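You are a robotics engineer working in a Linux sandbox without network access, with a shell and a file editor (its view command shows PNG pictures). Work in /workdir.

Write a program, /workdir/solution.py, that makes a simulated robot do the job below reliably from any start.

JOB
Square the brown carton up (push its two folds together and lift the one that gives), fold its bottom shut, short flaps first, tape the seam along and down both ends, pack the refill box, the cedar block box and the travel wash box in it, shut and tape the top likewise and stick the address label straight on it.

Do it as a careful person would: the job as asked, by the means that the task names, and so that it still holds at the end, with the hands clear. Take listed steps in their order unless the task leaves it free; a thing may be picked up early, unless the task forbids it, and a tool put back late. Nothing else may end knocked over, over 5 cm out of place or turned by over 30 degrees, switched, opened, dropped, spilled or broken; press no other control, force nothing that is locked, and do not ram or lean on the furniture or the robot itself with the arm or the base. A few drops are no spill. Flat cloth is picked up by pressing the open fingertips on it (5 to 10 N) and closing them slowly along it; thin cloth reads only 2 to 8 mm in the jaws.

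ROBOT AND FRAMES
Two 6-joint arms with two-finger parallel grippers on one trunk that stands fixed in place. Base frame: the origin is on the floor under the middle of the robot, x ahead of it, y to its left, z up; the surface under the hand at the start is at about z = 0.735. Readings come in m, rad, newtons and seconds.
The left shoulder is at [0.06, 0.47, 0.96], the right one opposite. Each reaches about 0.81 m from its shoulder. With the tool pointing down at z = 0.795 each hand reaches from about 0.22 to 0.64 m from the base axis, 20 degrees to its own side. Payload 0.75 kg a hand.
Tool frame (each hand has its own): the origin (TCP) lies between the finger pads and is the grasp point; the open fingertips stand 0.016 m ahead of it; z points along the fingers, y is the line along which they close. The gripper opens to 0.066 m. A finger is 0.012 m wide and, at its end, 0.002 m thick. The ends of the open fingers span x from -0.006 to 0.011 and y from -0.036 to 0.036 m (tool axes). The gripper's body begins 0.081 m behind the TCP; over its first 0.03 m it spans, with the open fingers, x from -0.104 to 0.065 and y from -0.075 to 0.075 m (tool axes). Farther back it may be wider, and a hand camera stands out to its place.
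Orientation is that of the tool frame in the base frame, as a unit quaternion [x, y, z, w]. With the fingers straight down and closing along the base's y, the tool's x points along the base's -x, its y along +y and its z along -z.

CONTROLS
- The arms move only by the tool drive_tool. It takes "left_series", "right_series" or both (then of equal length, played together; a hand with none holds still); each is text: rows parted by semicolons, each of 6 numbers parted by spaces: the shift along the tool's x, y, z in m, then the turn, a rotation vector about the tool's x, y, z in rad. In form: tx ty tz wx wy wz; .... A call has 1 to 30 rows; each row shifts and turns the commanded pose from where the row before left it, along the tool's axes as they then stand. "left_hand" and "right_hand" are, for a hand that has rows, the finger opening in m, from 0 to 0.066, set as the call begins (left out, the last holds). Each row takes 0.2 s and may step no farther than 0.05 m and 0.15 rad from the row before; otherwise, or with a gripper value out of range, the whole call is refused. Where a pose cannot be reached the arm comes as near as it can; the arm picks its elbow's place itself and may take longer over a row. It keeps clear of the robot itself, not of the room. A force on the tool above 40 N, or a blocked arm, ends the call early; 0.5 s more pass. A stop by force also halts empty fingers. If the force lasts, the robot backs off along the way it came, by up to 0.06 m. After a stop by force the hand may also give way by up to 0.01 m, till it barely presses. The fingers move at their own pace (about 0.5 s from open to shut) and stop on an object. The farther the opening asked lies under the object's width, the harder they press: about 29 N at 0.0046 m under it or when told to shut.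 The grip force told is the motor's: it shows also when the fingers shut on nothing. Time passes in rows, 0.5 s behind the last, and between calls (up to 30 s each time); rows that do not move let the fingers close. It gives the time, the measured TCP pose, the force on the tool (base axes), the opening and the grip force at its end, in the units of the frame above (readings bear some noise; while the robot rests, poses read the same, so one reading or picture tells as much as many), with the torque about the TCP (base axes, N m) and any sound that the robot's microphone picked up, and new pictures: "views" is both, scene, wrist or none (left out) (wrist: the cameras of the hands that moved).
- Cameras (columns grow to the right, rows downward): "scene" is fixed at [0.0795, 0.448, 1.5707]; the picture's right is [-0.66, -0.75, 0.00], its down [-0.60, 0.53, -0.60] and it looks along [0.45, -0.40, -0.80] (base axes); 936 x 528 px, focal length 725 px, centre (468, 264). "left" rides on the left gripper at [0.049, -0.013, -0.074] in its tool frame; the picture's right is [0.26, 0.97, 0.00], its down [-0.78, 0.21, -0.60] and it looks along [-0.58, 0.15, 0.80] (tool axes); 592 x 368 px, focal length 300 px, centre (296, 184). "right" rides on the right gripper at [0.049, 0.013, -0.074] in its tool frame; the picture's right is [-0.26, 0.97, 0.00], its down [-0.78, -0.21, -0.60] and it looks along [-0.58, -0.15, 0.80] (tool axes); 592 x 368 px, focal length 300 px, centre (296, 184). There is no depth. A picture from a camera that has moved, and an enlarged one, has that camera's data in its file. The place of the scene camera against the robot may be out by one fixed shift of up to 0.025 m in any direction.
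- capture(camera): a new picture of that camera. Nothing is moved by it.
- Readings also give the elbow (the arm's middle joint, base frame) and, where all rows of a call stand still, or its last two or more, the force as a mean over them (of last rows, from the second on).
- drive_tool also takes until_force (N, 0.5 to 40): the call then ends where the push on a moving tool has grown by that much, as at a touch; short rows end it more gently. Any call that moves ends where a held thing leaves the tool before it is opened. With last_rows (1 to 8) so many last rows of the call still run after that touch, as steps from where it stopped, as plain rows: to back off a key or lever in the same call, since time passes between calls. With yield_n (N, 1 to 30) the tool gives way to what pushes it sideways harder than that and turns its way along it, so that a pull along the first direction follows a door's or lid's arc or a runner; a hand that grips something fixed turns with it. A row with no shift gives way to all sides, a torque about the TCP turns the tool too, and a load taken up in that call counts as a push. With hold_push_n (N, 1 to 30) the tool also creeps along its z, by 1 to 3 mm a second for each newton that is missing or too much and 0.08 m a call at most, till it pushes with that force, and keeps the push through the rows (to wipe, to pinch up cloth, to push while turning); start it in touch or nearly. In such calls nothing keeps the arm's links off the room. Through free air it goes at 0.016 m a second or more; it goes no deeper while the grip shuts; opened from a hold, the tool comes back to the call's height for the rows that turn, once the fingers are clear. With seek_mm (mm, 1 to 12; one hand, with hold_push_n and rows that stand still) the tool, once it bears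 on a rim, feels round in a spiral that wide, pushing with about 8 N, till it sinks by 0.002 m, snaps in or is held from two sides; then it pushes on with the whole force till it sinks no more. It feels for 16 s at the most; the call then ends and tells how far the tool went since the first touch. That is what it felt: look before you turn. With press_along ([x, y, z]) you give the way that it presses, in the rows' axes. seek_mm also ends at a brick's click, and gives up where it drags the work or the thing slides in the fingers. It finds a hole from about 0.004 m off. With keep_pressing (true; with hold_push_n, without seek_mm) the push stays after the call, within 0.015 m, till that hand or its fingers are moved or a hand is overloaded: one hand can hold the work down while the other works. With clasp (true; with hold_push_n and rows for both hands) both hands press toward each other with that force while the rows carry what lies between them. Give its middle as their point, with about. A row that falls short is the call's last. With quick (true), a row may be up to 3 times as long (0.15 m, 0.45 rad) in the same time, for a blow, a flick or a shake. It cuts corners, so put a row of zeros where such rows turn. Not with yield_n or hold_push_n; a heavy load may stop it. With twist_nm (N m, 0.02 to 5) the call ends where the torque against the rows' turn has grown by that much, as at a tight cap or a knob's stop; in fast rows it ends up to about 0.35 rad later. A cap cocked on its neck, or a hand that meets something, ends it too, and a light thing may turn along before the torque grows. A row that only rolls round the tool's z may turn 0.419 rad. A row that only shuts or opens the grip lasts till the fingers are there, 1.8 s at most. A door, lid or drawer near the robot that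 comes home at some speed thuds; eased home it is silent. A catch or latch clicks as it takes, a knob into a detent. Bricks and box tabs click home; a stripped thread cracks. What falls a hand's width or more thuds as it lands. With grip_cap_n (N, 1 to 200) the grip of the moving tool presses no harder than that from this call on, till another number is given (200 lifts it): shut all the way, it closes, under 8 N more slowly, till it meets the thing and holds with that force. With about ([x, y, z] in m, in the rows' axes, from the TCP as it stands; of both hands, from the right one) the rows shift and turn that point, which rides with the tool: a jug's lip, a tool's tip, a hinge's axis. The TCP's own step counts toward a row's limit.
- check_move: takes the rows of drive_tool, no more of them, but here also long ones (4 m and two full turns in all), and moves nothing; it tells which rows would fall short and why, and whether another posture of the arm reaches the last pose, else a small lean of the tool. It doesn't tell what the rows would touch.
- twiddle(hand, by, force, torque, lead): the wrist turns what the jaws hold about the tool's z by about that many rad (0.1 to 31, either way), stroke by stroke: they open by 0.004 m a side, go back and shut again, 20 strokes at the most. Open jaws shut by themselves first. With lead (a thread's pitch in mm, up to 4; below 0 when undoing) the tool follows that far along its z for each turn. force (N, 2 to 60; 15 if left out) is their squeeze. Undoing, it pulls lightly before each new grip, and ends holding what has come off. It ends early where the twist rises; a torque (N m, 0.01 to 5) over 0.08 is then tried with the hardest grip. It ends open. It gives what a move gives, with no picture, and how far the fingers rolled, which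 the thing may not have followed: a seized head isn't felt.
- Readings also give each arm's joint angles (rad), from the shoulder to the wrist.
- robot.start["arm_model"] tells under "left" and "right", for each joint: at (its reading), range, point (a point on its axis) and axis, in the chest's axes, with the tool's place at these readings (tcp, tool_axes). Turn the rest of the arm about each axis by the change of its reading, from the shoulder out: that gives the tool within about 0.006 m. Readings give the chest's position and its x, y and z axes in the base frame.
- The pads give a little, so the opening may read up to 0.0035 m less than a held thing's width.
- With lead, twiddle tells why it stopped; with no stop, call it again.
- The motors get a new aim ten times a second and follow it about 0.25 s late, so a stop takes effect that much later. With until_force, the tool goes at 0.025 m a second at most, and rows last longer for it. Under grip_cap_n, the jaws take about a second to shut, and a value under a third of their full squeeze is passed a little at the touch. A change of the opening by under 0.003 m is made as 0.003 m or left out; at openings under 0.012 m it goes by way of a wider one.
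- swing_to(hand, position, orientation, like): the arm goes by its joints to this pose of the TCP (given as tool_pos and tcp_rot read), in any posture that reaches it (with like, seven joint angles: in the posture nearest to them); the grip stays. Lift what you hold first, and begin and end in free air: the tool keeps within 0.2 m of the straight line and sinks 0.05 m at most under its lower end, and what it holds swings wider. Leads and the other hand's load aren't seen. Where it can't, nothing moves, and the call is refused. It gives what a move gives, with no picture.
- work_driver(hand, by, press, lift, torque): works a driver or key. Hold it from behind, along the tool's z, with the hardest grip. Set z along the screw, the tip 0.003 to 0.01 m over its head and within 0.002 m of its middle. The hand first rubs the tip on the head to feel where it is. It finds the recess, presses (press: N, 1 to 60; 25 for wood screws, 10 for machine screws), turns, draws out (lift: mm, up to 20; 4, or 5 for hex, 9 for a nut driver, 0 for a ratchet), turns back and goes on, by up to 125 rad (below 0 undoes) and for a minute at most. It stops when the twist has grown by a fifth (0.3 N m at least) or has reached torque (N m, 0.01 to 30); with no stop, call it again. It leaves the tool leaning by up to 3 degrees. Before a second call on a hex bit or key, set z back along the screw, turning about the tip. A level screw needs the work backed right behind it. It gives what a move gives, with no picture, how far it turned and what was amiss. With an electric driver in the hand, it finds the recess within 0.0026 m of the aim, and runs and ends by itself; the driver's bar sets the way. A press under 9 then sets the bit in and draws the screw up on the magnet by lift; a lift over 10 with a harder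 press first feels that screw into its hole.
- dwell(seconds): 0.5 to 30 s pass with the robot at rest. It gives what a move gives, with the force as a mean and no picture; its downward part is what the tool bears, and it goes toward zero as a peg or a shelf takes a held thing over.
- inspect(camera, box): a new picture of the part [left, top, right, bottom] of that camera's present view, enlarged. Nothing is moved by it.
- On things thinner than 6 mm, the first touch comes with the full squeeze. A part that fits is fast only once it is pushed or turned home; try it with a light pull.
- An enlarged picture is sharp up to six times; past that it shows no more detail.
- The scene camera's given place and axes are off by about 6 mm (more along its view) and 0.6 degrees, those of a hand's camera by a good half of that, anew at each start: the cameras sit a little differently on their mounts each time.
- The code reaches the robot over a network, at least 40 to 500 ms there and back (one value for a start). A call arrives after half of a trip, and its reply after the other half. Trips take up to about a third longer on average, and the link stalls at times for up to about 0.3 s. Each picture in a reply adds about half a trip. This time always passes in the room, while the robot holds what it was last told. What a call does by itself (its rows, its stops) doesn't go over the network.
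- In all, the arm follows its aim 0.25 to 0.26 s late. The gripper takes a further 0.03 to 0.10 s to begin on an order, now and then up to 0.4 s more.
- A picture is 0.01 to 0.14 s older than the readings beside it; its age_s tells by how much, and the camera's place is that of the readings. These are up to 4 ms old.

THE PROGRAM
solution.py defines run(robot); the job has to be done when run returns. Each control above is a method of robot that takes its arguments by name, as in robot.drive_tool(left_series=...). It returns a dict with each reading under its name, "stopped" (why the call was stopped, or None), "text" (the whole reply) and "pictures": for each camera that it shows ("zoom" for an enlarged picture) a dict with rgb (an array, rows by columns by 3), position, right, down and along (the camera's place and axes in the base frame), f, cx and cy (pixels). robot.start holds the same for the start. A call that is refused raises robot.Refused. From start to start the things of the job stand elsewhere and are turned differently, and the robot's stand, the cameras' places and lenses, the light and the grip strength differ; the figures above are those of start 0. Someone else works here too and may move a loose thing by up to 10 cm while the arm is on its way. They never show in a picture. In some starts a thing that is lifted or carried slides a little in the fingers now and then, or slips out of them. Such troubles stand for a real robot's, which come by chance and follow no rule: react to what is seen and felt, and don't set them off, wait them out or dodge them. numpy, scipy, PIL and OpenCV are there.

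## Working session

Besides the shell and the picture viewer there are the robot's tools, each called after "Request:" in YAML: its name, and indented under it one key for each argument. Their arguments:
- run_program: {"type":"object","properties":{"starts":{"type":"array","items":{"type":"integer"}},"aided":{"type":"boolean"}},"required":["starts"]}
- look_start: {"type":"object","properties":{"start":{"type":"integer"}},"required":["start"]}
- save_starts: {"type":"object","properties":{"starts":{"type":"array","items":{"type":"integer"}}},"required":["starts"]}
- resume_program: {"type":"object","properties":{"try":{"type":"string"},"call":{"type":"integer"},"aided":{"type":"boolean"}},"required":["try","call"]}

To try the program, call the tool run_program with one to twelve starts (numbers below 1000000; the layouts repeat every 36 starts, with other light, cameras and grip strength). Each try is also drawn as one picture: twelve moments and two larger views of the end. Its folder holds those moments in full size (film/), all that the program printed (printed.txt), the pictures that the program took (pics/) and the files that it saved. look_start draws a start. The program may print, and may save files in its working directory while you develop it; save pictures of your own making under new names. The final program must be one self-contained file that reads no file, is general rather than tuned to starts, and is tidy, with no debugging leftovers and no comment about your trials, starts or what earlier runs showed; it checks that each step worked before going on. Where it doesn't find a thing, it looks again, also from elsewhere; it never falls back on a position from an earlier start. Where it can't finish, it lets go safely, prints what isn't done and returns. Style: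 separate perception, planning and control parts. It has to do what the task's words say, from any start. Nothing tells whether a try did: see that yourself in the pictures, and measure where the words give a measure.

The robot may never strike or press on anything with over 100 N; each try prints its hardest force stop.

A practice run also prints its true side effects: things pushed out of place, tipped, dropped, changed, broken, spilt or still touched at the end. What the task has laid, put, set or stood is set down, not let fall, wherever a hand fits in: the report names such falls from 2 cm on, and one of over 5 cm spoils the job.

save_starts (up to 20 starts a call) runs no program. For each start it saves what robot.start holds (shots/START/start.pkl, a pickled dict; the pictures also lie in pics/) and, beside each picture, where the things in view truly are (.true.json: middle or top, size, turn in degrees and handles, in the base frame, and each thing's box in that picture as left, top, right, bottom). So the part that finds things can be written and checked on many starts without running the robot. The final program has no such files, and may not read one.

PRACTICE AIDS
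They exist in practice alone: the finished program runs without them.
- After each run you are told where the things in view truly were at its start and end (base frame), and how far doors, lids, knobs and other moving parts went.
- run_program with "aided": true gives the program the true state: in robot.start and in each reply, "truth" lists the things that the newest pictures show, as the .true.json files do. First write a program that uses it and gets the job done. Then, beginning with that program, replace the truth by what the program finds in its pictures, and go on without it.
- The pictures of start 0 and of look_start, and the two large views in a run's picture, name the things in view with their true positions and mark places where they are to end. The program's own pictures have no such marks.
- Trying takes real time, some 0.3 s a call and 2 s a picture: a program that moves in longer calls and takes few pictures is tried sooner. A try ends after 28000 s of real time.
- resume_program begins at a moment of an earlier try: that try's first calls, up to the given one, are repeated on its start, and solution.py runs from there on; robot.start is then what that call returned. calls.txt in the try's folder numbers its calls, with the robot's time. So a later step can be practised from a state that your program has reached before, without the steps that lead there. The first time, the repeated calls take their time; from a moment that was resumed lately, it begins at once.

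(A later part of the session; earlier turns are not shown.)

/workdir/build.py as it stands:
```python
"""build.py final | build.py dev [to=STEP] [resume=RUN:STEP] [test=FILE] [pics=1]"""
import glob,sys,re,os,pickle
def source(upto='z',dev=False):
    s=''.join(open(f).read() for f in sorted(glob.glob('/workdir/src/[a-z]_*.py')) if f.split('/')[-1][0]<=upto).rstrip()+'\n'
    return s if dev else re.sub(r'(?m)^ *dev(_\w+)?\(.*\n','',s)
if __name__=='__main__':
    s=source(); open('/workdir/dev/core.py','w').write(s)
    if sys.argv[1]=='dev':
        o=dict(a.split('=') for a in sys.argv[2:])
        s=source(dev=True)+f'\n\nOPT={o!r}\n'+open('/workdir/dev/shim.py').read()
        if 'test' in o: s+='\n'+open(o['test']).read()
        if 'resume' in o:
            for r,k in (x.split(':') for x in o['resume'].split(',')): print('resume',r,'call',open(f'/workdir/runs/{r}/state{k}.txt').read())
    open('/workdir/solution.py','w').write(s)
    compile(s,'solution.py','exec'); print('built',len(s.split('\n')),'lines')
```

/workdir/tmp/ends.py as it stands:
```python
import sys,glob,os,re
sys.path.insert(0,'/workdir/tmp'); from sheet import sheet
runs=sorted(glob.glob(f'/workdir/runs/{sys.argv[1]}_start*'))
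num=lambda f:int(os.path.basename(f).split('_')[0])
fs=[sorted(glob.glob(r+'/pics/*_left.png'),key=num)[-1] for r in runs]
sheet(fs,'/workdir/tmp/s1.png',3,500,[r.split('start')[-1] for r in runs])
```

Request:
resume_program:
  try: "109_start465"
  call: 715
  aided: true

```text
start 465: the program ran to its end; ended at 1292 s after 191 calls; force stops 0; side effects: none; picture: runs/110_start465/film.png
truly, at the start (base frame, m): brown carton middle [0.39, 0.014, 0.737], turned -76.0 degrees; refill box middle [0.342, 0.215, 0.755], turned -178.0 degrees; brown carton inside top [0.332, 0.0, 0.814], turned -76.0 degrees; cedar block box middle [0.48, 0.305, 0.75], turned 27.0 degrees; travel wash box middle [0.584, 0.281, 0.752], turned -88.0 degrees; address label middle [0.578, -0.317, 0.81], turned -60.0 degrees; brown carton back bottom flap middle [0.325, -0.156, 0.746], turned to 0.1 degrees (shut 90.0, open 0.0); brown carton back wall middle [0.426, -0.131, 0.746], turned to 178.0 degrees (shut 90.0, open 0.0); brown carton front bottom flap middle [0.289, -0.011, 0.737], turned to 0.0 degrees (shut 90.0, open 0.0); brown carton left bottom flap middle [0.284, 0.024, 0.744], turned to 0.0 degrees (shut 90.0, open 0.0); brown carton left wall middle [0.381, 0.049, 0.744], turned to 2.0 degrees (shut 90.0, open 0.0); brown carton back top flap middle [0.527, -0.106, 0.746], turned to 0.0 degrees (shut 90.0, open 0.0); brown carton left top flap middle [0.478, 0.073, 0.744], turned to 0.0 degrees (shut 90.0, open 0.0); brown carton front top flap middle [0.491, 0.039, 0.737], turned to 0.0 degrees (shut 90.0, open 0.0); label feeder middle [0.6, -0.304, 0.772], turned -60.0 degrees; red tape gun middle [0.389, -0.405, 0.764], turned -73.0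 degrees
truly, at the end (base frame, m): brown carton middle [0.312, -0.065, 0.802], turned 148.0 degrees; address label middle [0.578, -0.317, 0.81], turned -60.0 degrees; brown carton right top flap middle [0.287, 0.042, 0.864], turned to 90.6 degrees (shut 90.0, open 0.0); brown carton right wall middle [0.254, 0.061, 0.802], turned to 87.4 degrees (shut 90.0, open 0.0); brown carton back top flap middle [0.367, 0.037, 0.868], turned to 90.3 degrees (shut 90.0, open 0.0); brown carton front top flap middle [0.332, -0.033, 0.868], turned to 90.3 degrees (shut 90.0, open 0.0); brown carton back wall middle [0.387, 0.069, 0.802], turned to 92.6 degrees (shut 90.0, open 0.0); brown carton left top flap middle [0.411, -0.038, 0.863], turned to 92.2 degrees (shut 90.0, open 0.0); brown carton left wall middle [0.444, -0.057, 0.802], turned to 87.4 degrees (shut 90.0, open 0.0); red tape gun middle [0.389, -0.406, 0.764], turned -73.0 degrees
truly, parts that move: brown carton back bottom flap turns from 90 (shut) to 0 (open) degrees: 0.1 at the start, -9.9 to 90.4 on the way, 90.1 at the end; brown carton back wall turns from 90 (shut) to 0 (open) degrees: 178 at the start, 45 to 178 on the way, 92.6 at the end; brown carton front bottom flap turns from 90 (shut) to 0 (open) degrees: 0 at the start, -3 to 90.4 on the way, 90.1 at the end; brown carton left bottom flap turns from 90 (shut) to 0 (open) degrees: 0 at the start, 0 to 157.1 on the way, 89.8 at the end; brown carton left wall turns from 90 (shut) to 0 (open) degrees: 2 at the start, 2 to 135 on the way, 87.4 at the end; brown carton back top flap turns from 90 (shut) to 0 (open) degrees: 0 at the start, -1.5 to 90.3 on the way, 90.3 at the end; brown carton left top flap turns from 90 (shut) to 0 (open) degrees: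 0 at the start, 0 to 157.7 on the way, 92.2 at the end; brown carton front top flap turns from 90 (shut) to 0 (open) degrees: 0 at the start, -5.8 to 90.4 on the way, 90.3 at the end
ALL DONE
```

```bash
cd /workdir; cut -c1-200 runs/110_start465/log.txt | grep -v "would fall short\|in reach" | head -40
```

```text
715 centre [21.5 12.1 240.4] 
718   see l car 0.90(6 -5 -1) [92 50 90 47 91]
724   see r none ['carton']
727   see r car 0.96(7 -3 -1) [93 51 90 47 91]
730   see r none ['carton']
738 hold 50.0 8 45 46.0 48.0 50.0 47.0 48.0 0.0 
744 clasp [48.8 82.8 107.3] [52.9 -77.9 110.5] C[0.277, -0.063, 0.802] y135 t90 bbf=90 btf=46 ftf=50 lbf=90 ltf=92 lw=87 rtf=90
751   see l car 0.95(6 -4 -1) [93 51 89 47 91]
751 centre [1.6 5.8 -76.4] 
754   see l car 0.91(6 -3 -1) [93 51 89 47 91]
760   see r none ['carton']
763   see r car 0.97(7 -3 -1) [93 51 89 47 91]
766   see r none ['carton']
775 hold 0 0 10 0.0 0.0 0.0 0.0 0.0 0.0 
781 clasp [-2.5 78.6 109.2] [2.0 -80.0 108.0] C[0.314, -0.071, 0.802] y152 t90 bbf=90 btf=46 ftf=50 lbf=90 ltf=92 lw=87 rtf=90
788   see l car 0.91(7 -3 -0) [93 51 88 47 91]
791   see r gun 0.78(1 -2 -0)
798 gun 21.5 [-0.9 0.4 -1.6] 
807   see l car 0.95(7 -3 -0) [93 51 88 47 91]
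807   see l hel 0.85
807 held gun 1 [-0.2 -0.7 -2.2 -0.9 -9.8 -2.6] [1.3 1.7 1.6 16.4 5.5 26.3] 
810   see l car 0.96(7 -3 -0) [93 51 89 47 91]
810   see l hel 0.84
810 held gun 2 [-0.7 -1.1 -2.3 -0.3 -10.0 -0.6] [0.9 1.5 1.4 16.0 5.0 13.3] 
814   see l car 0.93(7 -4 -1) [93 51 89 47 91]
822   see l car 0.86(7 -4 -1) [93 89 91 89 91]
823 held [-16.2 3.8 -2.0] [-0.0 -0.4 0.0] C[0.312, -0.065, 0.802] y148 t90 btf=90 ftf=90 ltf=92 lw=87 rbf=90 rtf=90
823   seam [-361.9 -109.1 -74.0 -48.1 37.5 69.7] [0.54 58.0 -55.9] 
824   roll 155 45 18 [157 4 39] P [0 -1 2] rips 0 w 21.8 33  
827   roll 150 -40 32 [151 8 -35] P [0 0 0] rips 0 w 21.8 33  
828   roll 99 -45 39 [121 6 -47] P [-4 -2 2] rips 1 w 21.8 33  
829   roll 92 -41 39 [120 5 -45] P [-5 -1 0] rips 1 w 21.8 33  
830   roll 92 -27 39 [119 4 -32] P [-5 1 0] rips 2 w 22.1 33  
831   roll 92 -12 39 [118 4 -16] P [-5 1 -1] rips 2 w 22.1 33  
832   roll 92 2 39 [118 4 -3] P [-4 1 0] rips 3 w 22.1 33  
833   roll 92 7 39 [118 4 3] P [-5 0 0] rips 3 w 22.1 33  
834   roll 92 12 39 [112 4 13] P [-4 2 -2] rips 4 w 22.1 34  
835   roll 92 17 39 [91 5 17] P [1 1 1] rips 4 w 21.8 33  
836   roll 80 17 14 [80 10 19] P [0 -1 -1] rips 4 w 21.8 32  
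837   roll 80 9 14 [81 10 13] P [0 -3 0] rips 4 w 21.8 33  
```

View /workdir/runs/110_start465/film.png

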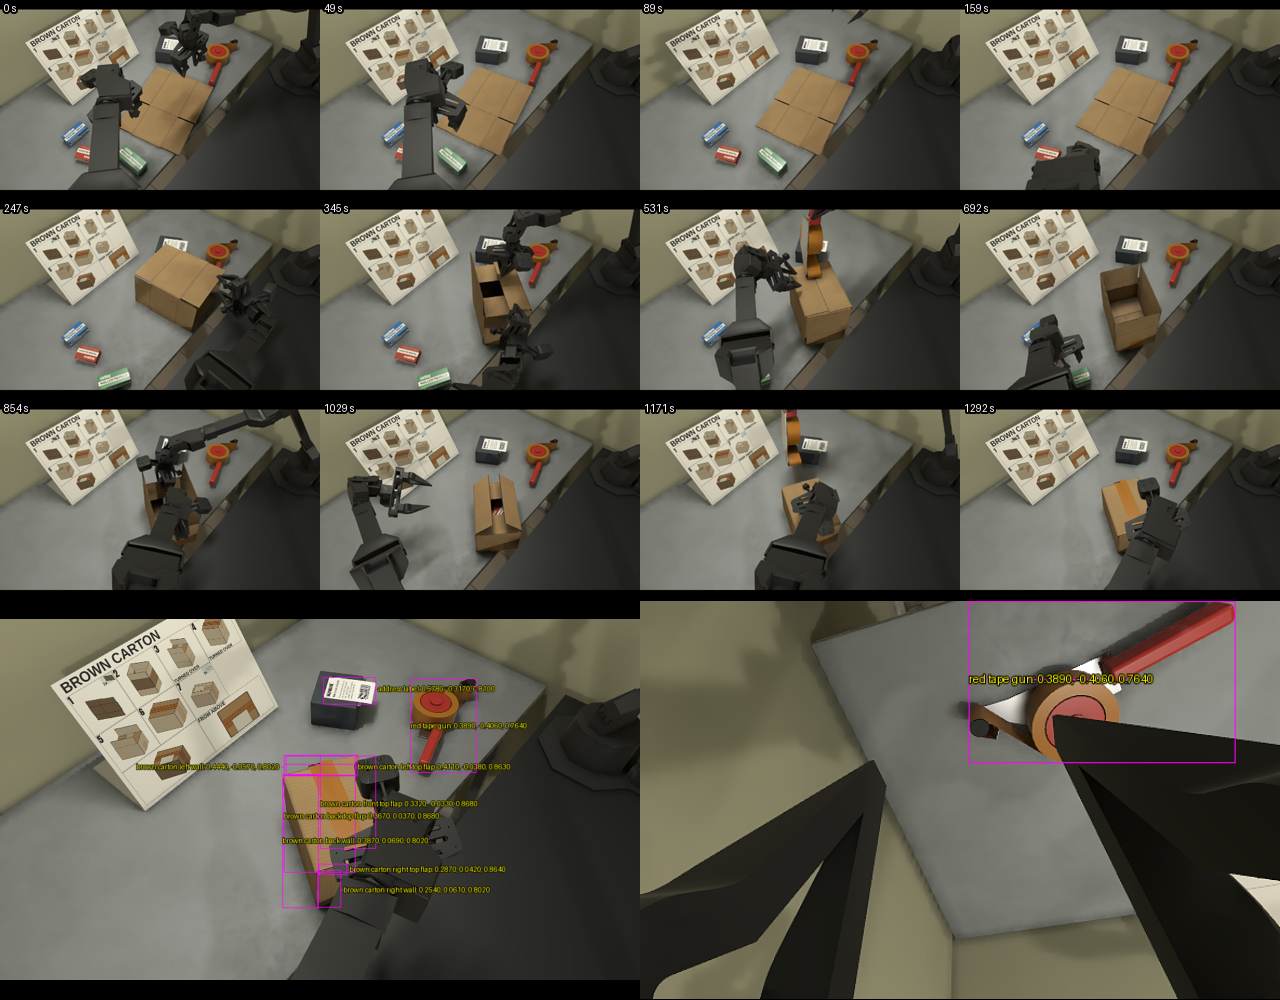

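```bash
cd /workdir && python3 build.py final && python3 tmp/unused.py; awk 'length>120' solution.py | wc -l; grep -n "dev(\|dev_\|truth\|open(\|pickle" solution.py | head; diff bak/final_107.py solution.py; cp solution.py bak/final_111.py; rm -rf bak/src_m_before; cp -r src bak/src_m
```

```text
built 3019 lines
unused ['run', '__getitem__', '_']
undefined []
 local shape {'state'}
 local sunk {'state'}
 local at_rest {'state'}
0
1131a1132,1137
> # How the carton is clasped: how far from the middle of its long walls, and the fingers' slew and pitch against them.
> # Steep fingers slide on the walls, so the last clasp only pushes the carton to where another one can take it.
> Clasp = namedtuple("Clasp", "along slew pitch", defaults=(10,))
> MIDDLE_CLASPS = [Clasp(0, 0), Clasp(0, 4), Clasp(0, 8)]
> ALL_CLASPS = MIDDLE_CLASPS + [Clasp(0.02, 8), Clasp(0.04, 8), Clasp(0.05, 8, 45)]
> 
1278,1279c1284,1285
<     def clasp(self, hand, height, turned, gap=0.0):
<         """Shut fingers on the middle of a long wall, rolled with the carton."""
---
>     def clasp(self, hand, hold, height, turned, gap=0.0):
>         """Shut fingers on a long wall, rolled with the carton."""
1280a1287
>         pointing = swing(MIRROR[hand] * swing(self.across, -self.along, hold.slew), -Z, hold.pitch)
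1282,1283c1289,1290
<         return tips_at(self.at(0, 0, height) - (HALF_WIDTH + CARD + gap) * inward,
<                        frame(swing(inward, -Z, 10), -Z) @ spin(2, roll))
---
>         return tips_at(self.at(hold.along, 0, height) - (HALF_WIDTH + CARD + gap) * inward,
>                        frame(pointing, -Z) @ spin(2, roll))
1505a1513,1518
> def series_through(poses):
>     """The robot's rows that lead from each pose to the next."""
>     return "; ".join(" ".join(f"{value:.6f}" for value in np.r_[(new.p - old.p) @ old.R, turn_between(old.R, new.R)])
>                      for old, new in zip(poses, poses[1:]))
> 
> 
1631a1645,1652
>     def shortfall(self, hand, pose):
>         """How far short of a pose the robot would stop a tool that goes straight there; nothing is moved."""
>         arm = self.arms[hand]
>         goal = arm.motors_for(nearest_posture(hand, pose, arm.aimed_joints))
>         series = series_through([arm.command, arm.command_for(goal, np.sign(goal - arm.goal), NO_FORCE)])
>         short = re.search(r"short by ([\d.]+) m", self.call("check_move", **{hand + "_series": series})["text"])
>         return float(short.group(1)) if short else 0.0
> 
1648,1651c1669
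<                 poses = [row[index][2] for row in chunk]
<                 options[arm.hand + "_series"] = "; ".join(
<                     " ".join(f"{value:.6f}" for value in np.r_[(new.p - old.p) @ old.R, turn_between(old.R, new.R)])
<                     for old, new in zip(poses, poses[1:]))
---
>                 options[arm.hand + "_series"] = series_through([row[index][2] for row in chunk])
1907a1926
>         self.clasp = MIDDLE_CLASPS[0]
2271c2290,2291
<         paths = {hand: [here.toward(there, share).clasp(hand, *stop) for share, *stop in stops] for hand in HANDS}
---
>         paths = {hand: [here.toward(there, share).clasp(hand, self.clasp, *stop) for share, *stop in stops]
>                  for hand in HANDS}
2275,2278c2295,2301
<     def clasp_carton(self, height):
<         self.approach("left", "carton", lambda: self.site().clasp("left", self.site().top + 0.06, 0, 0.05), grip=0)
<         self.approach("right", "carton", lambda: self.site().clasp("right", self.site().top + 0.11, 0, 0.03), grip=0,
<                       flipped=True)
---
>     def clasp_carton(self, height, holds):
>         """Takes the carton with the first of the holds that keeps the right wrist clear of the robot's platform."""
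>         def waiting(hand, above, gap):
>             return self.site().clasp(hand, holds[0], self.site().top + above, 0, gap)
> 
>         self.approach("left", "carton", lambda: waiting("left", 0.06, 0.05), grip=0)
>         self.approach("right", "carton", lambda: waiting("right", 0.11, 0.03), grip=0, flipped=True)
2279a2303,2304
>         short = {hold: self.control.shortfall("right", here.clasp("right", hold, height, 0, 0.024)) for hold in holds}
>         self.clasp = next(hold for hold in holds if short[hold] < min(short.values()) + 0.008)
2301c2326
<         here, there = self.clasp_carton(low), Site(WORK_SPOT["upright"], "upright")
---
>         here, there = self.clasp_carton(low, MIDDLE_CLASPS), Site(WORK_SPOT["upright"], "upright")
2357c2382
<         here = self.clasp_carton(height)
---
>         here = self.clasp_carton(height, ALL_CLASPS)
```

Request:
run_program:
  starts: [541,545,546,547,549,551,552,553,554,560,565,574]

```text
start 541: the program ran to its end; ended at 1505 s after 810 calls; force stops 0; side effects: none; picture: runs/111_start541/film.png
truly, at the start (base frame, m): brown carton inside top [0.363, 0.083, 0.813], turned -59.0 degrees; cedar block box middle [0.446, 0.408, 0.75], turned 69.0 degrees; travel wash box middle [0.589, 0.246, 0.752], turned -179.0 degrees; address label middle [0.614, -0.291, 0.81], turned -104.0 degrees; brown carton left top flap middle [0.483, 0.194, 0.743], turned to 0.0 degrees (shut 90.0, open 0.0); brown carton left bottom flap middle [0.311, 0.092, 0.743], turned to 0.0 degrees (shut 90.0, open 0.0); brown carton front bottom flap middle [0.325, 0.06, 0.737], turned to 0.0 degrees (shut 90.0, open 0.0); brown carton front top flap middle [0.504, 0.166, 0.737], turned to 0.0 degrees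 (shut 90.0, open 0.0); brown carton left wall middle [0.397, 0.143, 0.743], turned to 2.0 degrees (shut 90.0, open 0.0); brown carton back bottom flap middle [0.402, -0.069, 0.746], turned to 0.0 degrees (shut 90.0, open 0.0); brown carton back wall middle [0.491, -0.016, 0.746], turned to 178.0 degrees (shut 90.0, open 0.0); brown carton back top flap middle [0.58, 0.037, 0.746], turned to 0.0 degrees (shut 90.0, open 0.0)
truly, at the end (base frame, m): brown carton middle [0.309, -0.069, 0.802], turned 145.0 degrees; address label middle [0.339, -0.032, 0.87], turned 55.0 degrees; red tape gun middle [0.429, -0.351, 0.764], turned -72.0 degrees
truly, parts that move: brown carton left top flap turns from 90 (shut) to 0 (open) degrees: 0 at the start, 0 to 159.9 on the way, 92.6 at the end; brown carton left bottom flap turns from 90 (shut) to 0 (open) degrees: 0 at the start, 0 to 162.1 on the way, 89.7 at the end; brown carton front bottom flap turns from 90 (shut) to 0 (open) degrees: 0 at the start, -2.1 to 90.5 on the way, 90 at the end; brown carton front top flap turns from 90 (shut) to 0 (open) degrees: 0 at the start, -4.6 to 90.4 on the way, 90.3 at the end; brown carton left wall turns from 90 (shut) to 0 (open) degrees: 2 at the start, 2 to 135 on the way, 87.4 at the end; brown carton back bottom flap turns from 90 (shut) to 0 (open) degrees: 0 at the start, -9.8 to 90.4 on the way, 90 at the end; brown carton back wall turns from 90 (shut) to 0 (open) degrees: 178 at the start, 45 to 178 on the way, 92.6 at the end; brown carton back top flap turns from 90 (shut) to 0 (open) degrees: 0 at the start, -1.4 to 90.4 on the way, 90.4 at the end
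The carton is packed, taped and labelled.

start 545: the program ran to its end; ended at 1279 s after 809 calls; force stops 0; side effects: none; picture: runs/111_start545/film.png
truly, at the start (base frame, m): brown carton middle [0.415, -0.023, 0.737], turned -72.0 degrees; refill box middle [0.394, 0.371, 0.755], turned 20.0 degrees; brown carton inside top [0.358, -0.041, 0.813], turned -72.0 degrees; cedar block box middle [0.527, 0.172, 0.75], turned 64.0 degrees; travel wash box middle [0.322, 0.2, 0.752], turned 141.0 degrees; address label middle [0.664, -0.396, 0.81], turned -69.0 degrees; brown carton left wall middle [0.404, 0.011, 0.743], turned to 2.0 degrees (shut 90.0, open 0.0); brown carton left bottom flap middle [0.309, -0.021, 0.743], turned to 0.0 degrees (shut 90.0, open 0.0); brown carton left top flap middle [0.499, 0.042, 0.743], turned to 0.0 degrees (shut 90.0, open 0.0); brown carton front bottom flap middle [0.316, -0.055, 0.737], turned to 0.0 degrees (shut 90.0, open 0.0); brown carton back bottom flap middle [0.363, -0.198, 0.746], turned to 0.0 degrees (shut 90.0, open 0.0); brown carton front top flap middle [0.514, 0.01, 0.737], turned to 0.0 degrees (shut 90.0, open 0.0); brown carton right bottom flap middle [0.378, -0.23, 0.739], turned to -0.0 degrees (shut 90.0, open 0.0); brown carton back wall middle [0.462, -0.165, 0.746], turned to 178.0 degrees (shut 90.0, open 0.0); brown carton right wall middle [0.473, -0.199, 0.739], turned to 2.0 degrees (shut 90.0, open 0.0); brown carton back top flap middle [0.56, -0.133, 0.746], turned to 0.0 degrees (shut 90.0, open 0.0)
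truly, at the end (base frame, m): brown carton middle [0.319, -0.066, 0.802], turned 147.0 degrees; address label middle [0.343, -0.028, 0.87], turned 56.0 degrees; red tape gun middle [0.434, -0.437, 0.764], turned -48.0 degrees
truly, parts that move: brown carton left wall turns from 90 (shut) to 0 (open) degrees: 2 at the start, 2 to 135 on the way, 87.4 at the end; brown carton left bottom flap turns from 90 (shut) to 0 (open) degrees: 0 at the start, 0 to 157.7 on the way, 89.7 at the end; brown carton left top flap turns from 90 (shut) to 0 (open) degrees: 0 at the start, 0 to 155.7 on the way, 90.7 at the end; brown carton front bottom flap turns from 90 (shut) to 0 (open) degrees: 0 at the start, -2.6 to 90.4 on the way, 90 at the end; brown carton back bottom flap turns from 90 (shut) to 0 (open) degrees: 0 at the start, -9.5 to 90.5 on the way, 90 at the end; brown carton front top flap turns from 90 (shut) to 0 (open) degrees: 0 at the start, -4.4 to 90.3 on the way, 90.3 at the end; brown carton right bottom flap turns from 90 (shut) to 0 (open) degrees: -0 at the start, -0 to 161.8 on the way, 89.7 at the end; brown carton back wall turns from 90 (shut) to 0 (open) degrees: 178 at the start, 45 to 178 on the way, 92.6 at the end
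The carton is packed, taped and labelled.

start 546: the program ran to its end; ended at 1500 s after 923 calls; force stops 4, the hardest at 53 N; side effects: refill box was let fall 4 cm into its place; picture: runs/111_start546/film.png
truly, at the start (base frame, m): brown carton middle [0.354, 0.109, 0.737], turned -103.0 degrees; refill box middle [0.293, 0.401, 0.755], turned -87.0 degrees; brown carton inside top [0.296, 0.123, 0.813], turned -103.0 degrees; cedar block box middle [0.543, 0.263, 0.75], turned 95.0 degrees; travel wash box middle [0.43, 0.377, 0.752], turned 159.0 degrees; address label middle [0.509, -0.293, 0.81], turned -91.0 degrees; brown carton back wall middle [0.319, -0.037, 0.746], turned to 178.0 degrees (shut 90.0, open 0.0); brown carton back bottom flap middle [0.218, -0.013, 0.746], turned to 0.0 degrees (shut 90.0, open 0.0); brown carton back top flap middle [0.42, -0.06, 0.746], turned to 0.0 degrees (shut 90.0, open 0.0); brown carton front bottom flap middle [0.252, 0.133, 0.737], turned to 0.0 degrees (shut 90.0, open 0.0); brown carton left wall middle [0.362, 0.144, 0.743], turned to 2.0 degrees (shut 90.0, open 0.0); brown carton left bottom flap middle [0.264, 0.166, 0.743], turned to 0.0 degrees (shut 90.0, open 0.0); brown carton front top flap middle [0.455, 0.086, 0.737], turned to 0.0 degrees (shut 90.0, open 0.0); brown carton left top flap middle [0.459, 0.121, 0.743], turned to 0.0 degrees (shut 90.0, open 0.0)
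truly, at the end (base frame, m): brown carton middle [0.333, -0.093, 0.802], turned 149.0 degrees; refill box middle [0.321, -0.023, 0.762], turned -69.0 degrees; brown carton inside top [0.373, -0.027, 0.743], turned 149.0 degrees; cedar block box middle [0.312, -0.008, 0.797], turned 117.0 degrees; travel wash box middle [0.373, -0.036, 0.763], turned 108.0 degrees; address label middle [0.509, -0.293, 0.81], turned -91.0 degrees; red tape gun middle [0.336, -0.402, 0.764], turned -88.0 degrees; lip balm middle [0.405, 0.87, 0.766], turned -90.0 degrees
truly, parts that move: brown carton back wall turns from 90 (shut) to 0 (open) degrees: 178 at the start, 45 to 178 on the way, 92.5 at the end; brown carton back bottom flap turns from 90 (shut) to 0 (open) degrees: 0 at the start, -10.6 to 90.4 on the way, 89.9 at the end; brown carton back top flap turns from 90 (shut) to 0 (open) degrees: 0 at the start, -1.3 to 28.4 on the way, 7.2 at the end; brown carton front bottom flap turns from 90 (shut) to 0 (open) degrees: 0 at the start, -4.3 to 90.4 on the way, 89.9 at the end; brown carton left wall turns from 90 (shut) to 0 (open) degrees: 2 at the start, 2 to 135 on the way, 87.5 at the end; brown carton left bottom flap turns from 90 (shut) to 0 (open) degrees: 0 at the start, 0 to 159.8 on the way, 89.7 at the end; brown carton front top flap turns from 90 (shut) to 0 (open) degrees: 0 at the start, -1.5 to 3.9 on the way, -1.2 at the end; brown carton left top flap turns from 90 (shut) to 0 (open) degrees: 0 at the start, -15.8 to 2.6 on the way, -8.7 at the end
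Setback: the left hand was stopped on its way.
Setback: the cedar block box slipped out of the hand.
Setback: the cedar block box slipped out of the hand.
Setback: the left hand was stopped on its way.
Setback: the left hand was stopped on its way.
Setback: the left hand was stopped on its way.
Setback: the left hand was stopped on its way.
Setback: the left hand was stopped on its way.
Stopped because the left hand was stopped on its way. Not done: fold the top's short flaps; fold the top's long flaps; tape the top; stick the label on; take the hands clear.

start 547: the program ran to its end; ended at 1338 s after 826 calls; force stops 0; side effects: none; picture: runs/111_start547/film.png
truly, at the start (base frame, m): brown carton middle [0.451, -0.023, 0.737], turned -115.0 degrees; refill box middle [0.34, 0.256, 0.755], turned -158.0 degrees; brown carton inside top [0.397, 0.002, 0.813], turned -115.0 degrees; cedar block box middle [0.551, 0.169, 0.75], turned -77.0 degrees; travel wash box middle [0.469, 0.323, 0.752], turned -28.0 degrees; address label middle [0.681, -0.37, 0.81], turned -81.0 degrees; brown carton left bottom flap middle [0.375, 0.051, 0.743], turned to 0.0 degrees (shut 90.0, open 0.0); brown carton front bottom flap middle [0.357, 0.021, 0.737], turned to 0.0 degrees (shut 90.0, open 0.0); brown carton back bottom flap middle [0.293, -0.115, 0.746], turned to 0.0 degrees (shut 90.0, open 0.0); brown carton left wall middle [0.466, 0.008, 0.743], turned to 2.0 degrees (shut 90.0, open 0.0); brown carton back wall middle [0.387, -0.159, 0.746], turned to 178.0 degrees (shut 90.0, open 0.0); brown carton back top flap middle [0.481, -0.203, 0.746], turned to 0.0 degrees (shut 90.0, open 0.0); brown carton left top flap middle [0.556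, -0.034, 0.743], turned to 0.0 degrees (shut 90.0, open 0.0); brown carton front top flap middle [0.545, -0.067, 0.737], turned to 0.0 degrees (shut 90.0, open 0.0)
truly, at the end (base frame, m): brown carton middle [0.315, -0.074, 0.802], turned 145.0 degrees; address label middle [0.342, -0.035, 0.87], turned 55.0 degrees; red tape gun middle [0.45, -0.434, 0.764], turned -76.0 degrees
truly, parts that move: brown carton left bottom flap turns from 90 (shut) to 0 (open) degrees: 0 at the start, 0 to 156 on the way, 89.7 at the end; brown carton front bottom flap turns from 90 (shut) to 0 (open) degrees: 0 at the start, -2.9 to 90.4 on the way, 90 at the end; brown carton back bottom flap turns from 90 (shut) to 0 (open) degrees: 0 at the start, -9.6 to 90.4 on the way, 90 at the end; brown carton left wall turns from 90 (shut) to 0 (open) degrees: 2 at the start, 2 to 135 on the way, 87.4 at the end; brown carton back wall turns from 90 (shut) to 0 (open) degrees: 178 at the start, 45 to 178 on the way, 92.6 at the end; brown carton back top flap turns from 90 (shut) to 0 (open) degrees: 0 at the start, -1.5 to 90.4 on the way, 90.2 at the end; brown carton left top flap turns from 90 (shut) to 0 (open) degrees: 0 at the start, 0 to 157.1 on the way, 92.3 at the end; brown carton front top flap turns from 90 (shut) to 0 (open) degrees: 0 at the start, -4.8 to 90.4 on the way, 90.4 at the end
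The carton is packed, taped and labelled.

start 549: the program ran to its end; ended at 1624 s after 882 calls; force stops 0; side effects: none; picture: runs/111_start549/film.png
truly, at the start (base frame, m): brown carton middle [0.385, 0.047, 0.737], turned -93.0 degrees; refill box middle [0.444, 0.247, 0.755], turned 175.0 degrees; brown carton inside top [0.325, 0.05, 0.813], turned -93.0 degrees; cedar block box middle [0.427, 0.439, 0.75], turned 134.0 degrees; travel wash box middle [0.322, 0.285, 0.752], turned 150.0 degrees; address label middle [0.548, -0.342, 0.81], turned -88.0 degrees; brown carton back wall middle [0.376, -0.103, 0.746], turned to 178.0 degrees (shut 90.0, open 0.0); brown carton back bottom flap middle [0.273, -0.097, 0.746], turned to 0.0 degrees (shut 90.0, open 0.0); brown carton left wall middle [0.386, 0.082, 0.743], turned to 2.0 degrees (shut 90.0, open 0.0); brown carton front bottom flap middle [0.281, 0.052, 0.737], turned to 0.0 degrees (shut 90.0, open 0.0); brown carton right bottom flap middle [0.275, -0.133, 0.739], turned to -0.0 degrees (shut 90.0, open 0.0); brown carton left bottom flap middle [0.287, 0.087, 0.743], turned to 0.0 degrees (shut 90.0, open 0.0); brown carton back top flap middle [0.48, -0.109, 0.746], turned to 0.0 degrees (shut 90.0, open 0.0); brown carton front top flap middle [0.488, 0.041, 0.737], turned to 0.0 degrees (shut 90.0, open 0.0); brown carton left top flap middle [0.486, 0.076, 0.743], turned to 0.0 degrees (shut 90.0, open 0.0); carton leaflet middle [0.688, 0.028, 0.868], turned -97.0 degrees
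truly, at the end (base frame, m): brown carton middle [0.32, -0.065, 0.802], turned 148.0 degrees; address label middle [0.346, -0.024, 0.87], turned 57.0 degrees; red tape gun middle [0.377, -0.409, 0.764], turned -74.0 degrees
truly, parts that move: brown carton back wall turns from 90 (shut) to 0 (open) degrees: 178 at the start, 45 to 178 on the way, 92.6 at the end; brown carton back bottom flap turns from 90 (shut) to 0 (open) degrees: 0 at the start, -9.2 to 90.4 on the way, 90 at the end; brown carton left wall turns from 90 (shut) to 0 (open) degrees: 2 at the start, 2 to 135 on the way, 87.4 at the end; brown carton front bottom flap turns from 90 (shut) to 0 (open) degrees: 0 at the start, -2 to 90.4 on the way, 90 at the end; brown carton right bottom flap turns from 90 (shut) to 0 (open) degrees: -0 at the start, -0 to 161.8 on the way, 89.7 at the end; brown carton left bottom flap turns from 90 (shut) to 0 (open) degrees: 0 at the start, 0 to 159.7 on the way, 89.7 at the end; brown carton back top flap turns from 90 (shut) to 0 (open) degrees: 0 at the start, -1.9 to 90.3 on the way, 90.3 at the end; brown carton front top flap turns from 90 (shut) to 0 (open) degrees: 0 at the start, -5.4 to 90.4 on the way, 90.3 at the end
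The carton is packed, taped and labelled.

start 551: the program ran to its end; ended at 1257 s after 806 calls; force stops 0; side effects: none; picture: runs/111_start551/film.png
truly, at the start (base frame, m): brown carton middle [0.368, 0.098, 0.737], turned -70.0 degrees; refill box middle [0.388, 0.4, 0.755], turned 19.0 degrees; brown carton inside top [0.313, 0.077, 0.813], turned -70.0 degrees; cedar block box middle [0.407, 0.317, 0.75], turned 179.0 degrees; travel wash box middle [0.511, 0.4, 0.752], turned 124.0 degrees; address label middle [0.616, -0.343, 0.81], turned -60.0 degrees; brown carton back bottom flap middle [0.323, -0.079, 0.746], turned to 0.0 degrees (shut 90.0, open 0.0); brown carton back wall middle [0.421, -0.043, 0.746], turned to 178.0 degrees (shut 90.0, open 0.0); brown carton front bottom flap middle [0.271, 0.061, 0.737], turned to 0.0 degrees (shut 90.0, open 0.0); brown carton left bottom flap middle [0.263, 0.096, 0.743], turned to 0.0 degrees (shut 90.0, open 0.0); brown carton left wall middle [0.356, 0.131, 0.743], turned to 2.0 degrees (shut 90.0, open 0.0); brown carton back top flap middle [0.518, -0.007, 0.746], turned to 0.0 degrees (shut 90.0, open 0.0); brown carton front top flap middle [0.466, 0.134, 0.737], turned to 0.0 degrees (shut 90.0, open 0.0); brown carton left top flap middle [0.45, 0.165, 0.743], turned to 0.0 degrees (shut 90.0, open 0.0); carton leaflet middle [0.751, 0.013, 0.868], turned -81.0 degrees
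truly, at the end (base frame, m): brown carton middle [0.309, -0.059, 0.802], turned 148.0 degrees; address label middle [0.334, -0.021, 0.87], turned 58.0 degrees; red tape gun middle [0.42, -0.41, 0.764], turned -76.0 degrees
truly, parts that move: brown carton back bottom flap turns from 90 (shut) to 0 (open) degrees: 0 at the start, -9.9 to 90.4 on the way, 90 at the end; brown carton back wall turns from 90 (shut) to 0 (open) degrees: 178 at the start, 45 to 178 on the way, 92.6 at the end; brown carton front bottom flap turns from 90 (shut) to 0 (open) degrees: 0 at the start, -4.3 to 90.4 on the way, 90 at the end; brown carton left bottom flap turns from 90 (shut) to 0 (open) degrees: 0 at the start, 0 to 158.4 on the way, 89.7 at the end; brown carton left wall turns from 90 (shut) to 0 (open) degrees: 2 at the start, 2 to 135 on the way, 87.4 at the end; brown carton back top flap turns from 90 (shut) to 0 (open) degrees: 0 at the start, -1.3 to 90.4 on the way, 90.3 at the end; brown carton front top flap turns from 90 (shut) to 0 (open) degrees: 0 at the start, -5.1 to 90.4 on the way, 90.3 at the end; brown carton left top flap turns from 90 (shut) to 0 (open) degrees: 0 at the start, 0 to 159.5 on the way, 91.7 at the end
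The carton is packed, taped and labelled.

start 552: the program ran to its end; ended at 1704 s after 859 calls; force stops 0; side effects: none; picture: runs/111_start552/film.png
truly, at the start (base frame, m): brown carton middle [0.385, 0.07, 0.737], turned -90.0 degrees; refill box middle [0.483, 0.286, 0.755], turned -103.0 degrees; brown carton inside top [0.325, 0.07, 0.813], turned -90.0 degrees; cedar block box middle [0.595, 0.218, 0.75], turned 50.0 degrees; travel wash box middle [0.579, 0.007, 0.752], turned -69.0 degrees; address label middle [0.515, -0.325, 0.81], turned -90.0 degrees; brown carton left wall middle [0.385, 0.105, 0.743], turned to 2.0 degrees (shut 90.0, open 0.0); brown carton back bottom flap middle [0.281, -0.08, 0.746], turned to 0.0 degrees (shut 90.0, open 0.0); brown carton left top flap middle [0.485, 0.105, 0.743], turned to 0.0 degrees (shut 90.0, open 0.0); brown carton left bottom flap middle [0.285, 0.105, 0.743], turned to 0.0 degrees (shut 90.0, open 0.0); brown carton back wall middle [0.385, -0.08, 0.746], turned to 178.0 degrees (shut 90.0, open 0.0); brown carton front bottom flap middle [0.281, 0.07, 0.737], turned to 0.0 degrees (shut 90.0, open 0.0); brown carton front top flap middle [0.489, 0.07, 0.737], turned to 0.0 degrees (shut 90.0, open 0.0); brown carton back top flap middle [0.489, -0.08, 0.746], turned to 0.0 degrees (shut 90.0, open 0.0); red tape gun middle [0.333, -0.366, 0.764], turned -70.0 degrees
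truly, at the end (base frame, m): brown carton middle [0.317, -0.07, 0.802], turned 147.0 degrees; address label middle [0.344, -0.032, 0.87], turned 56.0 degrees; red tape gun middle [0.331, -0.371, 0.764], turned -70.0 degrees
truly, parts that move: brown carton left wall turns from 90 (shut) to 0 (open) degrees: 2 at the start, 2 to 135 on the way, 87.5 at the end; brown carton back bottom flap turns from 90 (shut) to 0 (open) degrees: 0 at the start, -8.8 to 90.4 on the way, 90 at the end; brown carton left top flap turns from 90 (shut) to 0 (open) degrees: 0 at the start, 0 to 158.6 on the way, 90.7 at the end; brown carton left bottom flap turns from 90 (shut) to 0 (open) degrees: 0 at the start, 0 to 159.1 on the way, 89.7 at the end; brown carton back wall turns from 90 (shut) to 0 (open) degrees: 178 at the start, 45 to 178 on the way, 92.5 at the end; brown carton front bottom flap turns from 90 (shut) to 0 (open) degrees: 0 at the start, -3.2 to 90.4 on the way, 90 at the end; brown carton front top flap turns from 90 (shut) to 0 (open) degrees: 0 at the start, -4.2 to 90.4 on the way, 90.3 at the end; brown carton back top flap turns from 90 (shut) to 0 (open) degrees: 0 at the start, -1.2 to 90.4 on the way, 90.1 at the end
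The carton is packed, taped and labelled.

start 553: the program ran to its end; ended at 1393 s after 799 calls; force stops 0; side effects: none; picture: runs/111_start553/film.png
truly, at the start (base frame, m): brown carton middle [0.42, 0.026, 0.737], turned -83.0 degrees; refill box middle [0.402, 0.252, 0.755], turned 75.0 degrees; brown carton inside top [0.361, 0.019, 0.813], turned -83.0 degrees; cedar block box middle [0.427, 0.393, 0.75], turned 76.0 degrees; travel wash box middle [0.578, 0.211, 0.752], turned 111.0 degrees; address label middle [0.586, -0.34, 0.81], turned -63.0 degrees; brown carton back bottom flap middle [0.335, -0.135, 0.746], turned to 0.0 degrees (shut 90.0, open 0.0); brown carton back wall middle [0.438, -0.123, 0.746], turned to 178.0 degrees (shut 90.0, open 0.0); brown carton front bottom flap middle [0.317, 0.014, 0.737], turned to 0.0 degrees (shut 90.0, open 0.0); brown carton left bottom flap middle [0.317, 0.049, 0.743], turned to 0.0 degrees (shut 90.0, open 0.0); brown carton left wall middle [0.416, 0.061, 0.743], turned to 2.0 degrees (shut 90.0, open 0.0); brown carton back top flap middle [0.541, -0.111, 0.746], turned to 0.0 degrees (shut 90.0, open 0.0); brown carton front top flap middle [0.523, 0.038, 0.737], turned to 0.0 degrees (shut 90.0, open 0.0); brown carton left top flap middle [0.515, 0.073, 0.743], turned to 0.0 degrees (shut 90.0, open 0.0); red tape gun middle [0.376, -0.367, 0.764], turned -62.0 degrees; label feeder middle [0.609, -0.328, 0.772], turned -63.0 degrees
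truly, at the end (base frame, m): brown carton middle [0.325, -0.07, 0.802], turned 148.0 degrees; address label middle [0.349, -0.031, 0.87], turned 58.0 degrees; red tape gun middle [0.378, -0.368, 0.764], turned -62.0 degrees
truly, parts that move: brown carton back bottom flap turns from 90 (shut) to 0 (open) degrees: 0 at the start, -8.6 to 90.4 on the way, 90 at the end; brown carton back wall turns from 90 (shut) to 0 (open) degrees: 178 at the start, 45 to 178 on the way, 92.6 at the end; brown carton front bottom flap turns from 90 (shut) to 0 (open) degrees: 0 at the start, -2.7 to 90.4 on the way, 90 at the end; brown carton left bottom flap turns from 90 (shut) to 0 (open) degrees: 0 at the start, 0 to 156.4 on the way, 89.7 at the end; brown carton left wall turns from 90 (shut) to 0 (open) degrees: 2 at the start, 2 to 135 on the way, 87.4 at the end; brown carton back top flap turns from 90 (shut) to 0 (open) degrees: 0 at the start, -0.9 to 90.3 on the way, 89.7 at the end; brown carton front top flap turns from 90 (shut) to 0 (open) degrees: 0 at the start, -6 to 90.3 on the way, 90.3 at the end; brown carton left top flap turns from 90 (shut) to 0 (open) degrees: 0 at the start, 0 to 158 on the way, 90 at the end
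The carton is packed, taped and labelled.

start 554: the program ran to its end; ended at 1506 s after 828 calls; force stops 0; side effects: none; picture: runs/111_start554/film.png
truly, at the start (base frame, m): brown carton middle [0.469, 0.076, 0.737], turned -105.0 degrees; refill box middle [0.678, 0.352, 0.755], turned -62.0 degrees; brown carton inside top [0.412, 0.092, 0.813], turned -105.0 degrees; cedar block box middle [0.338, 0.386, 0.75], turned 121.0 degrees; travel wash box middle [0.447, 0.276, 0.752], turned -38.0 degrees; address label middle [0.697, -0.269, 0.81], turned -88.0 degrees; brown carton back bottom flap middle [0.33, -0.041, 0.746], turned to 0.0 degrees (shut 90.0, open 0.0); brown carton left bottom flap middle [0.382, 0.136, 0.743], turned to 0.0 degrees (shut 90.0, open 0.0); brown carton left wall middle [0.478, 0.11, 0.743], turned to 2.0 degrees (shut 90.0, open 0.0); brown carton front bottom flap middle [0.369, 0.103, 0.737], turned to 0.0 degrees (shut 90.0, open 0.0); brown carton back wall middle [0.43, -0.069, 0.746], turned to 178.0 degrees (shut 90.0, open 0.0); brown carton left top flap middle [0.575, 0.084, 0.743], turned to 0.0 degrees (shut 90.0, open 0.0); brown carton back top flap middle [0.53, -0.096, 0.746], turned to 0.0 degrees (shut 90.0, open 0.0); brown carton front top flap middle [0.569, 0.049, 0.737], turned to 0.0 degrees (shut 90.0, open 0.0); red tape gun middle [0.497, -0.301, 0.764], turned -56.0 degrees
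truly, at the end (base frame, m): brown carton middle [0.316, -0.068, 0.802], turned 148.0 degrees; address label middle [0.339, -0.029, 0.87], turned 57.0 degrees
truly, parts that move: brown carton back bottom flap turns from 90 (shut) to 0 (open) degrees: 0 at the start, -9.4 to 90.5 on the way, 90 at the end; brown carton left bottom flap turns from 90 (shut) to 0 (open) degrees: 0 at the start, 0 to 159.6 on the way, 89.7 at the end; brown carton left wall turns from 90 (shut) to 0 (open) degrees: 2 at the start, 2 to 135 on the way, 87.4 at the end; brown carton front bottom flap turns from 90 (shut) to 0 (open) degrees: 0 at the start, -4.1 to 90.4 on the way, 90 at the end; brown carton back wall turns from 90 (shut) to 0 (open) degrees: 178 at the start, 45 to 178 on the way, 92.6 at the end; brown carton left top flap turns from 90 (shut) to 0 (open) degrees: 0 at the start, 0 to 160.2 on the way, 91.6 at the end; brown carton back top flap turns from 90 (shut) to 0 (open) degrees: 0 at the start, -1.2 to 90.4 on the way, 90.3 at the end; brown carton front top flap turns from 90 (shut) to 0 (open) degrees: 0 at the start, -5.8 to 90.4 on the way, 90.3 at the end
The carton is packed, taped and labelled.

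start 560: the program ran to its end; ended at 1441 s after 925 calls; force stops 0; side effects: none; picture: runs/111_start560/film.png
truly, at the start (base frame, m): brown carton middle [0.385, 0.12, 0.737], turned -90.0 degrees; refill box middle [0.324, 0.378, 0.755], turned 137.0 degrees; brown carton inside top [0.325, 0.12, 0.813], turned -90.0 degrees; cedar block box middle [0.607, 0.178, 0.75], turned -20.0 degrees; travel wash box middle [0.539, 0.283, 0.752], turned -118.0 degrees; address label middle [0.515, -0.275, 0.81], turned -90.0 degrees; brown carton back bottom flap middle [0.281, -0.03, 0.746], turned to 0.0 degrees (shut 90.0, open 0.0); brown carton back wall middle [0.385, -0.03, 0.746], turned to 178.0 degrees (shut 90.0, open 0.0); brown carton front bottom flap middle [0.281, 0.12, 0.737], turned to 0.0 degrees (shut 90.0, open 0.0); brown carton left wall middle [0.385, 0.155, 0.743], turned to 2.0 degrees (shut 90.0, open 0.0); brown carton left bottom flap middle [0.285, 0.155, 0.743], turned to 0.0 degrees (shut 90.0, open 0.0); brown carton left top flap middle [0.485, 0.155, 0.743], turned to 0.0 degrees (shut 90.0, open 0.0); brown carton back top flap middle [0.489, -0.03, 0.746], turned to 0.0 degrees (shut 90.0, open 0.0); brown carton front top flap middle [0.489, 0.12, 0.737], turned to 0.0 degrees (shut 90.0, open 0.0); red tape gun middle [0.333, -0.316, 0.764], turned -70.0 degrees; label feeder middle [0.541, -0.275, 0.772], turned -90.0 degrees
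truly, at the end (base frame, m): brown carton middle [0.309, -0.071, 0.802], turned 147.0 degrees; address label middle [0.335, -0.033, 0.87], turned 56.0 degrees; red tape gun middle [0.331, -0.324, 0.764], turned -70.0 degrees
truly, parts that move: brown carton back bottom flap turns from 90 (shut) to 0 (open) degrees: 0 at the start, -9.4 to 90.4 on the way, 90 at the end; brown carton back wall turns from 90 (shut) to 0 (open) degrees: 178 at the start, 45 to 178 on the way, 92.6 at the end; brown carton front bottom flap turns from 90 (shut) to 0 (open) degrees: 0 at the start, -3.8 to 90.5 on the way, 90 at the end; brown carton left wall turns from 90 (shut) to 0 (open) degrees: 2 at the start, 2 to 135 on the way, 87.4 at the end; brown carton left bottom flap turns from 90 (shut) to 0 (open) degrees: 0 at the start, 0 to 161.3 on the way, 89.7 at the end; brown carton left top flap turns from 90 (shut) to 0 (open) degrees: 0 at the start, 0 to 160.1 on the way, 90.5 at the end; brown carton back top flap turns from 90 (shut) to 0 (open) degrees: 0 at the start, -1.8 to 90.3 on the way, 90.3 at the end; brown carton front top flap turns from 90 (shut) to 0 (open) degrees: 0 at the start, -5.5 to 90.3 on the way, 90.3 at the end
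The carton is packed, taped and labelled.

start 565: the program ran to its end; ended at 1213 s after 782 calls; force stops 0; side effects: none; picture: runs/111_start565/film.png
truly, at the start (base frame, m): brown carton middle [0.404, 0.052, 0.737], turned -79.0 degrees; refill box middle [0.385, 0.324, 0.755], turned 71.0 degrees; brown carton inside top [0.345, 0.041, 0.813], turned -79.0 degrees; cedar block box middle [0.669, 0.176, 0.75], turned -178.0 degrees; travel wash box middle [0.494, 0.258, 0.752], turned 68.0 degrees; address label middle [0.687, -0.377, 0.81], turned -86.0 degrees; brown carton back bottom flap middle [0.33, -0.114, 0.746], turned to 0.0 degrees (shut 90.0, open 0.0); brown carton back wall middle [0.432, -0.095, 0.746], turned to 178.0 degrees (shut 90.0, open 0.0); brown carton front bottom flap middle [0.302, 0.033, 0.737], turned to 0.0 degrees (shut 90.0, open 0.0); brown carton left bottom flap middle [0.299, 0.068, 0.743], turned to 0.0 degrees (shut 90.0, open 0.0); brown carton left wall middle [0.397, 0.087, 0.743], turned to 2.0 degrees (shut 90.0, open 0.0); brown carton back top flap middle [0.534, -0.075, 0.746], turned to 0.0 degrees (shut 90.0, open 0.0); brown carton front top flap middle [0.506, 0.072, 0.737], turned to 0.0 degrees (shut 90.0, open 0.0); brown carton left top flap middle [0.495, 0.106, 0.743], turned to 0.0 degrees (shut 90.0, open 0.0)
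truly, at the end (base frame, m): brown carton middle [0.315, -0.063, 0.802], turned 148.0 degrees; address label middle [0.34, -0.02, 0.87], turned 58.0 degrees; red tape gun middle [0.492, -0.404, 0.764], turned -61.0 degrees
truly, parts that move: brown carton back bottom flap turns from 90 (shut) to 0 (open) degrees: 0 at the start, -9.8 to 90.4 on the way, 90 at the end; brown carton back wall turns from 90 (shut) to 0 (open) degrees: 178 at the start, 45 to 178 on the way, 92.6 at the end; brown carton front bottom flap turns from 90 (shut) to 0 (open) degrees: 0 at the start, -2.8 to 90.4 on the way, 90 at the end; brown carton left bottom flap turns from 90 (shut) to 0 (open) degrees: 0 at the start, 0 to 160.6 on the way, 89.7 at the end; brown carton left wall turns from 90 (shut) to 0 (open) degrees: 2 at the start, 2 to 135 on the way, 87.4 at the end; brown carton back top flap turns from 90 (shut) to 0 (open) degrees: 0 at the start, -1.3 to 90.4 on the way, 90.3 at the end; brown carton front top flap turns from 90 (shut) to 0 (open) degrees: 0 at the start, -5.7 to 90.4 on the way, 90.3 at the end; brown carton left top flap turns from 90 (shut) to 0 (open) degrees: 0 at the start, 0 to 160 on the way, 91.5 at the end
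Setback: the right arm did not get where it was sent.
The carton is packed, taped and labelled.

start 574: the program ran to its end; ended at 1131 s after 747 calls; force stops 0; side effects: none; picture: runs/111_start574/film.png
truly, at the start (base frame, m): brown carton middle [0.435, 0.07, 0.737], turned -90.0 degrees; refill box middle [0.346, 0.349, 0.755], turned -59.0 degrees; brown carton inside top [0.375, 0.07, 0.813], turned -90.0 degrees; cedar block box middle [0.476, 0.377, 0.75], turned 119.0 degrees; travel wash box middle [0.627, 0.299, 0.752], turned 154.0 degrees; address label middle [0.565, -0.325, 0.81], turned -90.0 degrees; brown carton back bottom flap middle [0.331, -0.08, 0.746], turned to 0.0 degrees (shut 90.0, open 0.0); brown carton right bottom flap middle [0.335, -0.115, 0.739], turned to -0.0 degrees (shut 90.0, open 0.0); brown carton back wall middle [0.435, -0.08, 0.746], turned to 178.0 degrees (shut 90.0, open 0.0); brown carton right wall middle [0.435, -0.115, 0.739], turned to 2.0 degrees (shut 90.0, open 0.0); brown carton front bottom flap middle [0.331, 0.07, 0.737], turned to 0.0 degrees (shut 90.0, open 0.0); brown carton left bottom flap middle [0.335, 0.105, 0.743], turned to 0.0 degrees (shut 90.0, open 0.0); brown carton left wall middle [0.435, 0.105, 0.743], turned to 2.0 degrees (shut 90.0, open 0.0); brown carton back top flap middle [0.539, -0.08, 0.746], turned to 0.0 degrees (shut 90.0, open 0.0); brown carton right top flap middle [0.535, -0.115, 0.739], turned to -0.0 degrees (shut 90.0, open 0.0); brown carton front top flap middle [0.539, 0.07, 0.737], turned to 0.0 degrees (shut 90.0, open 0.0)
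truly, at the end (base frame, m): brown carton middle [0.313, -0.067, 0.802], turned 146.0 degrees; address label middle [0.338, -0.029, 0.87], turned 54.0 degrees; red tape gun middle [0.383, -0.366, 0.764], turned -70.0 degrees
truly, parts that move: brown carton back bottom flap turns from 90 (shut) to 0 (open) degrees: 0 at the start, -9.9 to 90.4 on the way, 90 at the end; brown carton right bottom flap turns from 90 (shut) to 0 (open) degrees: -0 at the start, -0 to 158.6 on the way, 89.7 at the end; brown carton back wall turns from 90 (shut) to 0 (open) degrees: 178 at the start, 45 to 178 on the way, 92.6 at the end; brown carton right wall turns from 90 (shut) to 0 (open) degrees: 2 at the start, 2 to 135 on the way, 87.4 at the end; brown carton front bottom flap turns from 90 (shut) to 0 (open) degrees: 0 at the start, -3.5 to 90.5 on the way, 90 at the end; brown carton left bottom flap turns from 90 (shut) to 0 (open) degrees: 0 at the start, 0 to 159.4 on the way, 89.7 at the end; brown carton left wall turns from 90 (shut) to 0 (open) degrees: 2 at the start, 2 to 135 on the way, 87.4 at the end; brown carton back top flap turns from 90 (shut) to 0 (open) degrees: 0 at the start, -1.7 to 90.3 on the way, 90.3 at the end
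The carton is packed, taped and labelled.
```

```bash
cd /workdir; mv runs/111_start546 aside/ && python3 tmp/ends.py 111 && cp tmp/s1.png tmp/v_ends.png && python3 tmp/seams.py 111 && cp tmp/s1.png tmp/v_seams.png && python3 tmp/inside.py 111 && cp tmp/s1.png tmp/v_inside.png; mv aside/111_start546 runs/
```

```text
541 872 [(449, 457), (809, 816)]
545 866 [(426, 434), (812, 819)]
547 885 [(457, 465), (819, 827)]
549 946 [(470, 477), (886, 893)]
551 864 [(428, 436), (804, 811)]
552 921 [(460, 467), (861, 869)]
553 860 [(412, 419), (800, 808)]
554 890 [(430, 437), (824, 831)]
560 984 [(368, 376), (383, 391), (383, 394), (550, 557), (926, 933)]
565 840 [(359, 367), (374, 382), (777, 784)]
574 803 [(358, 366), (745, 752)]
```

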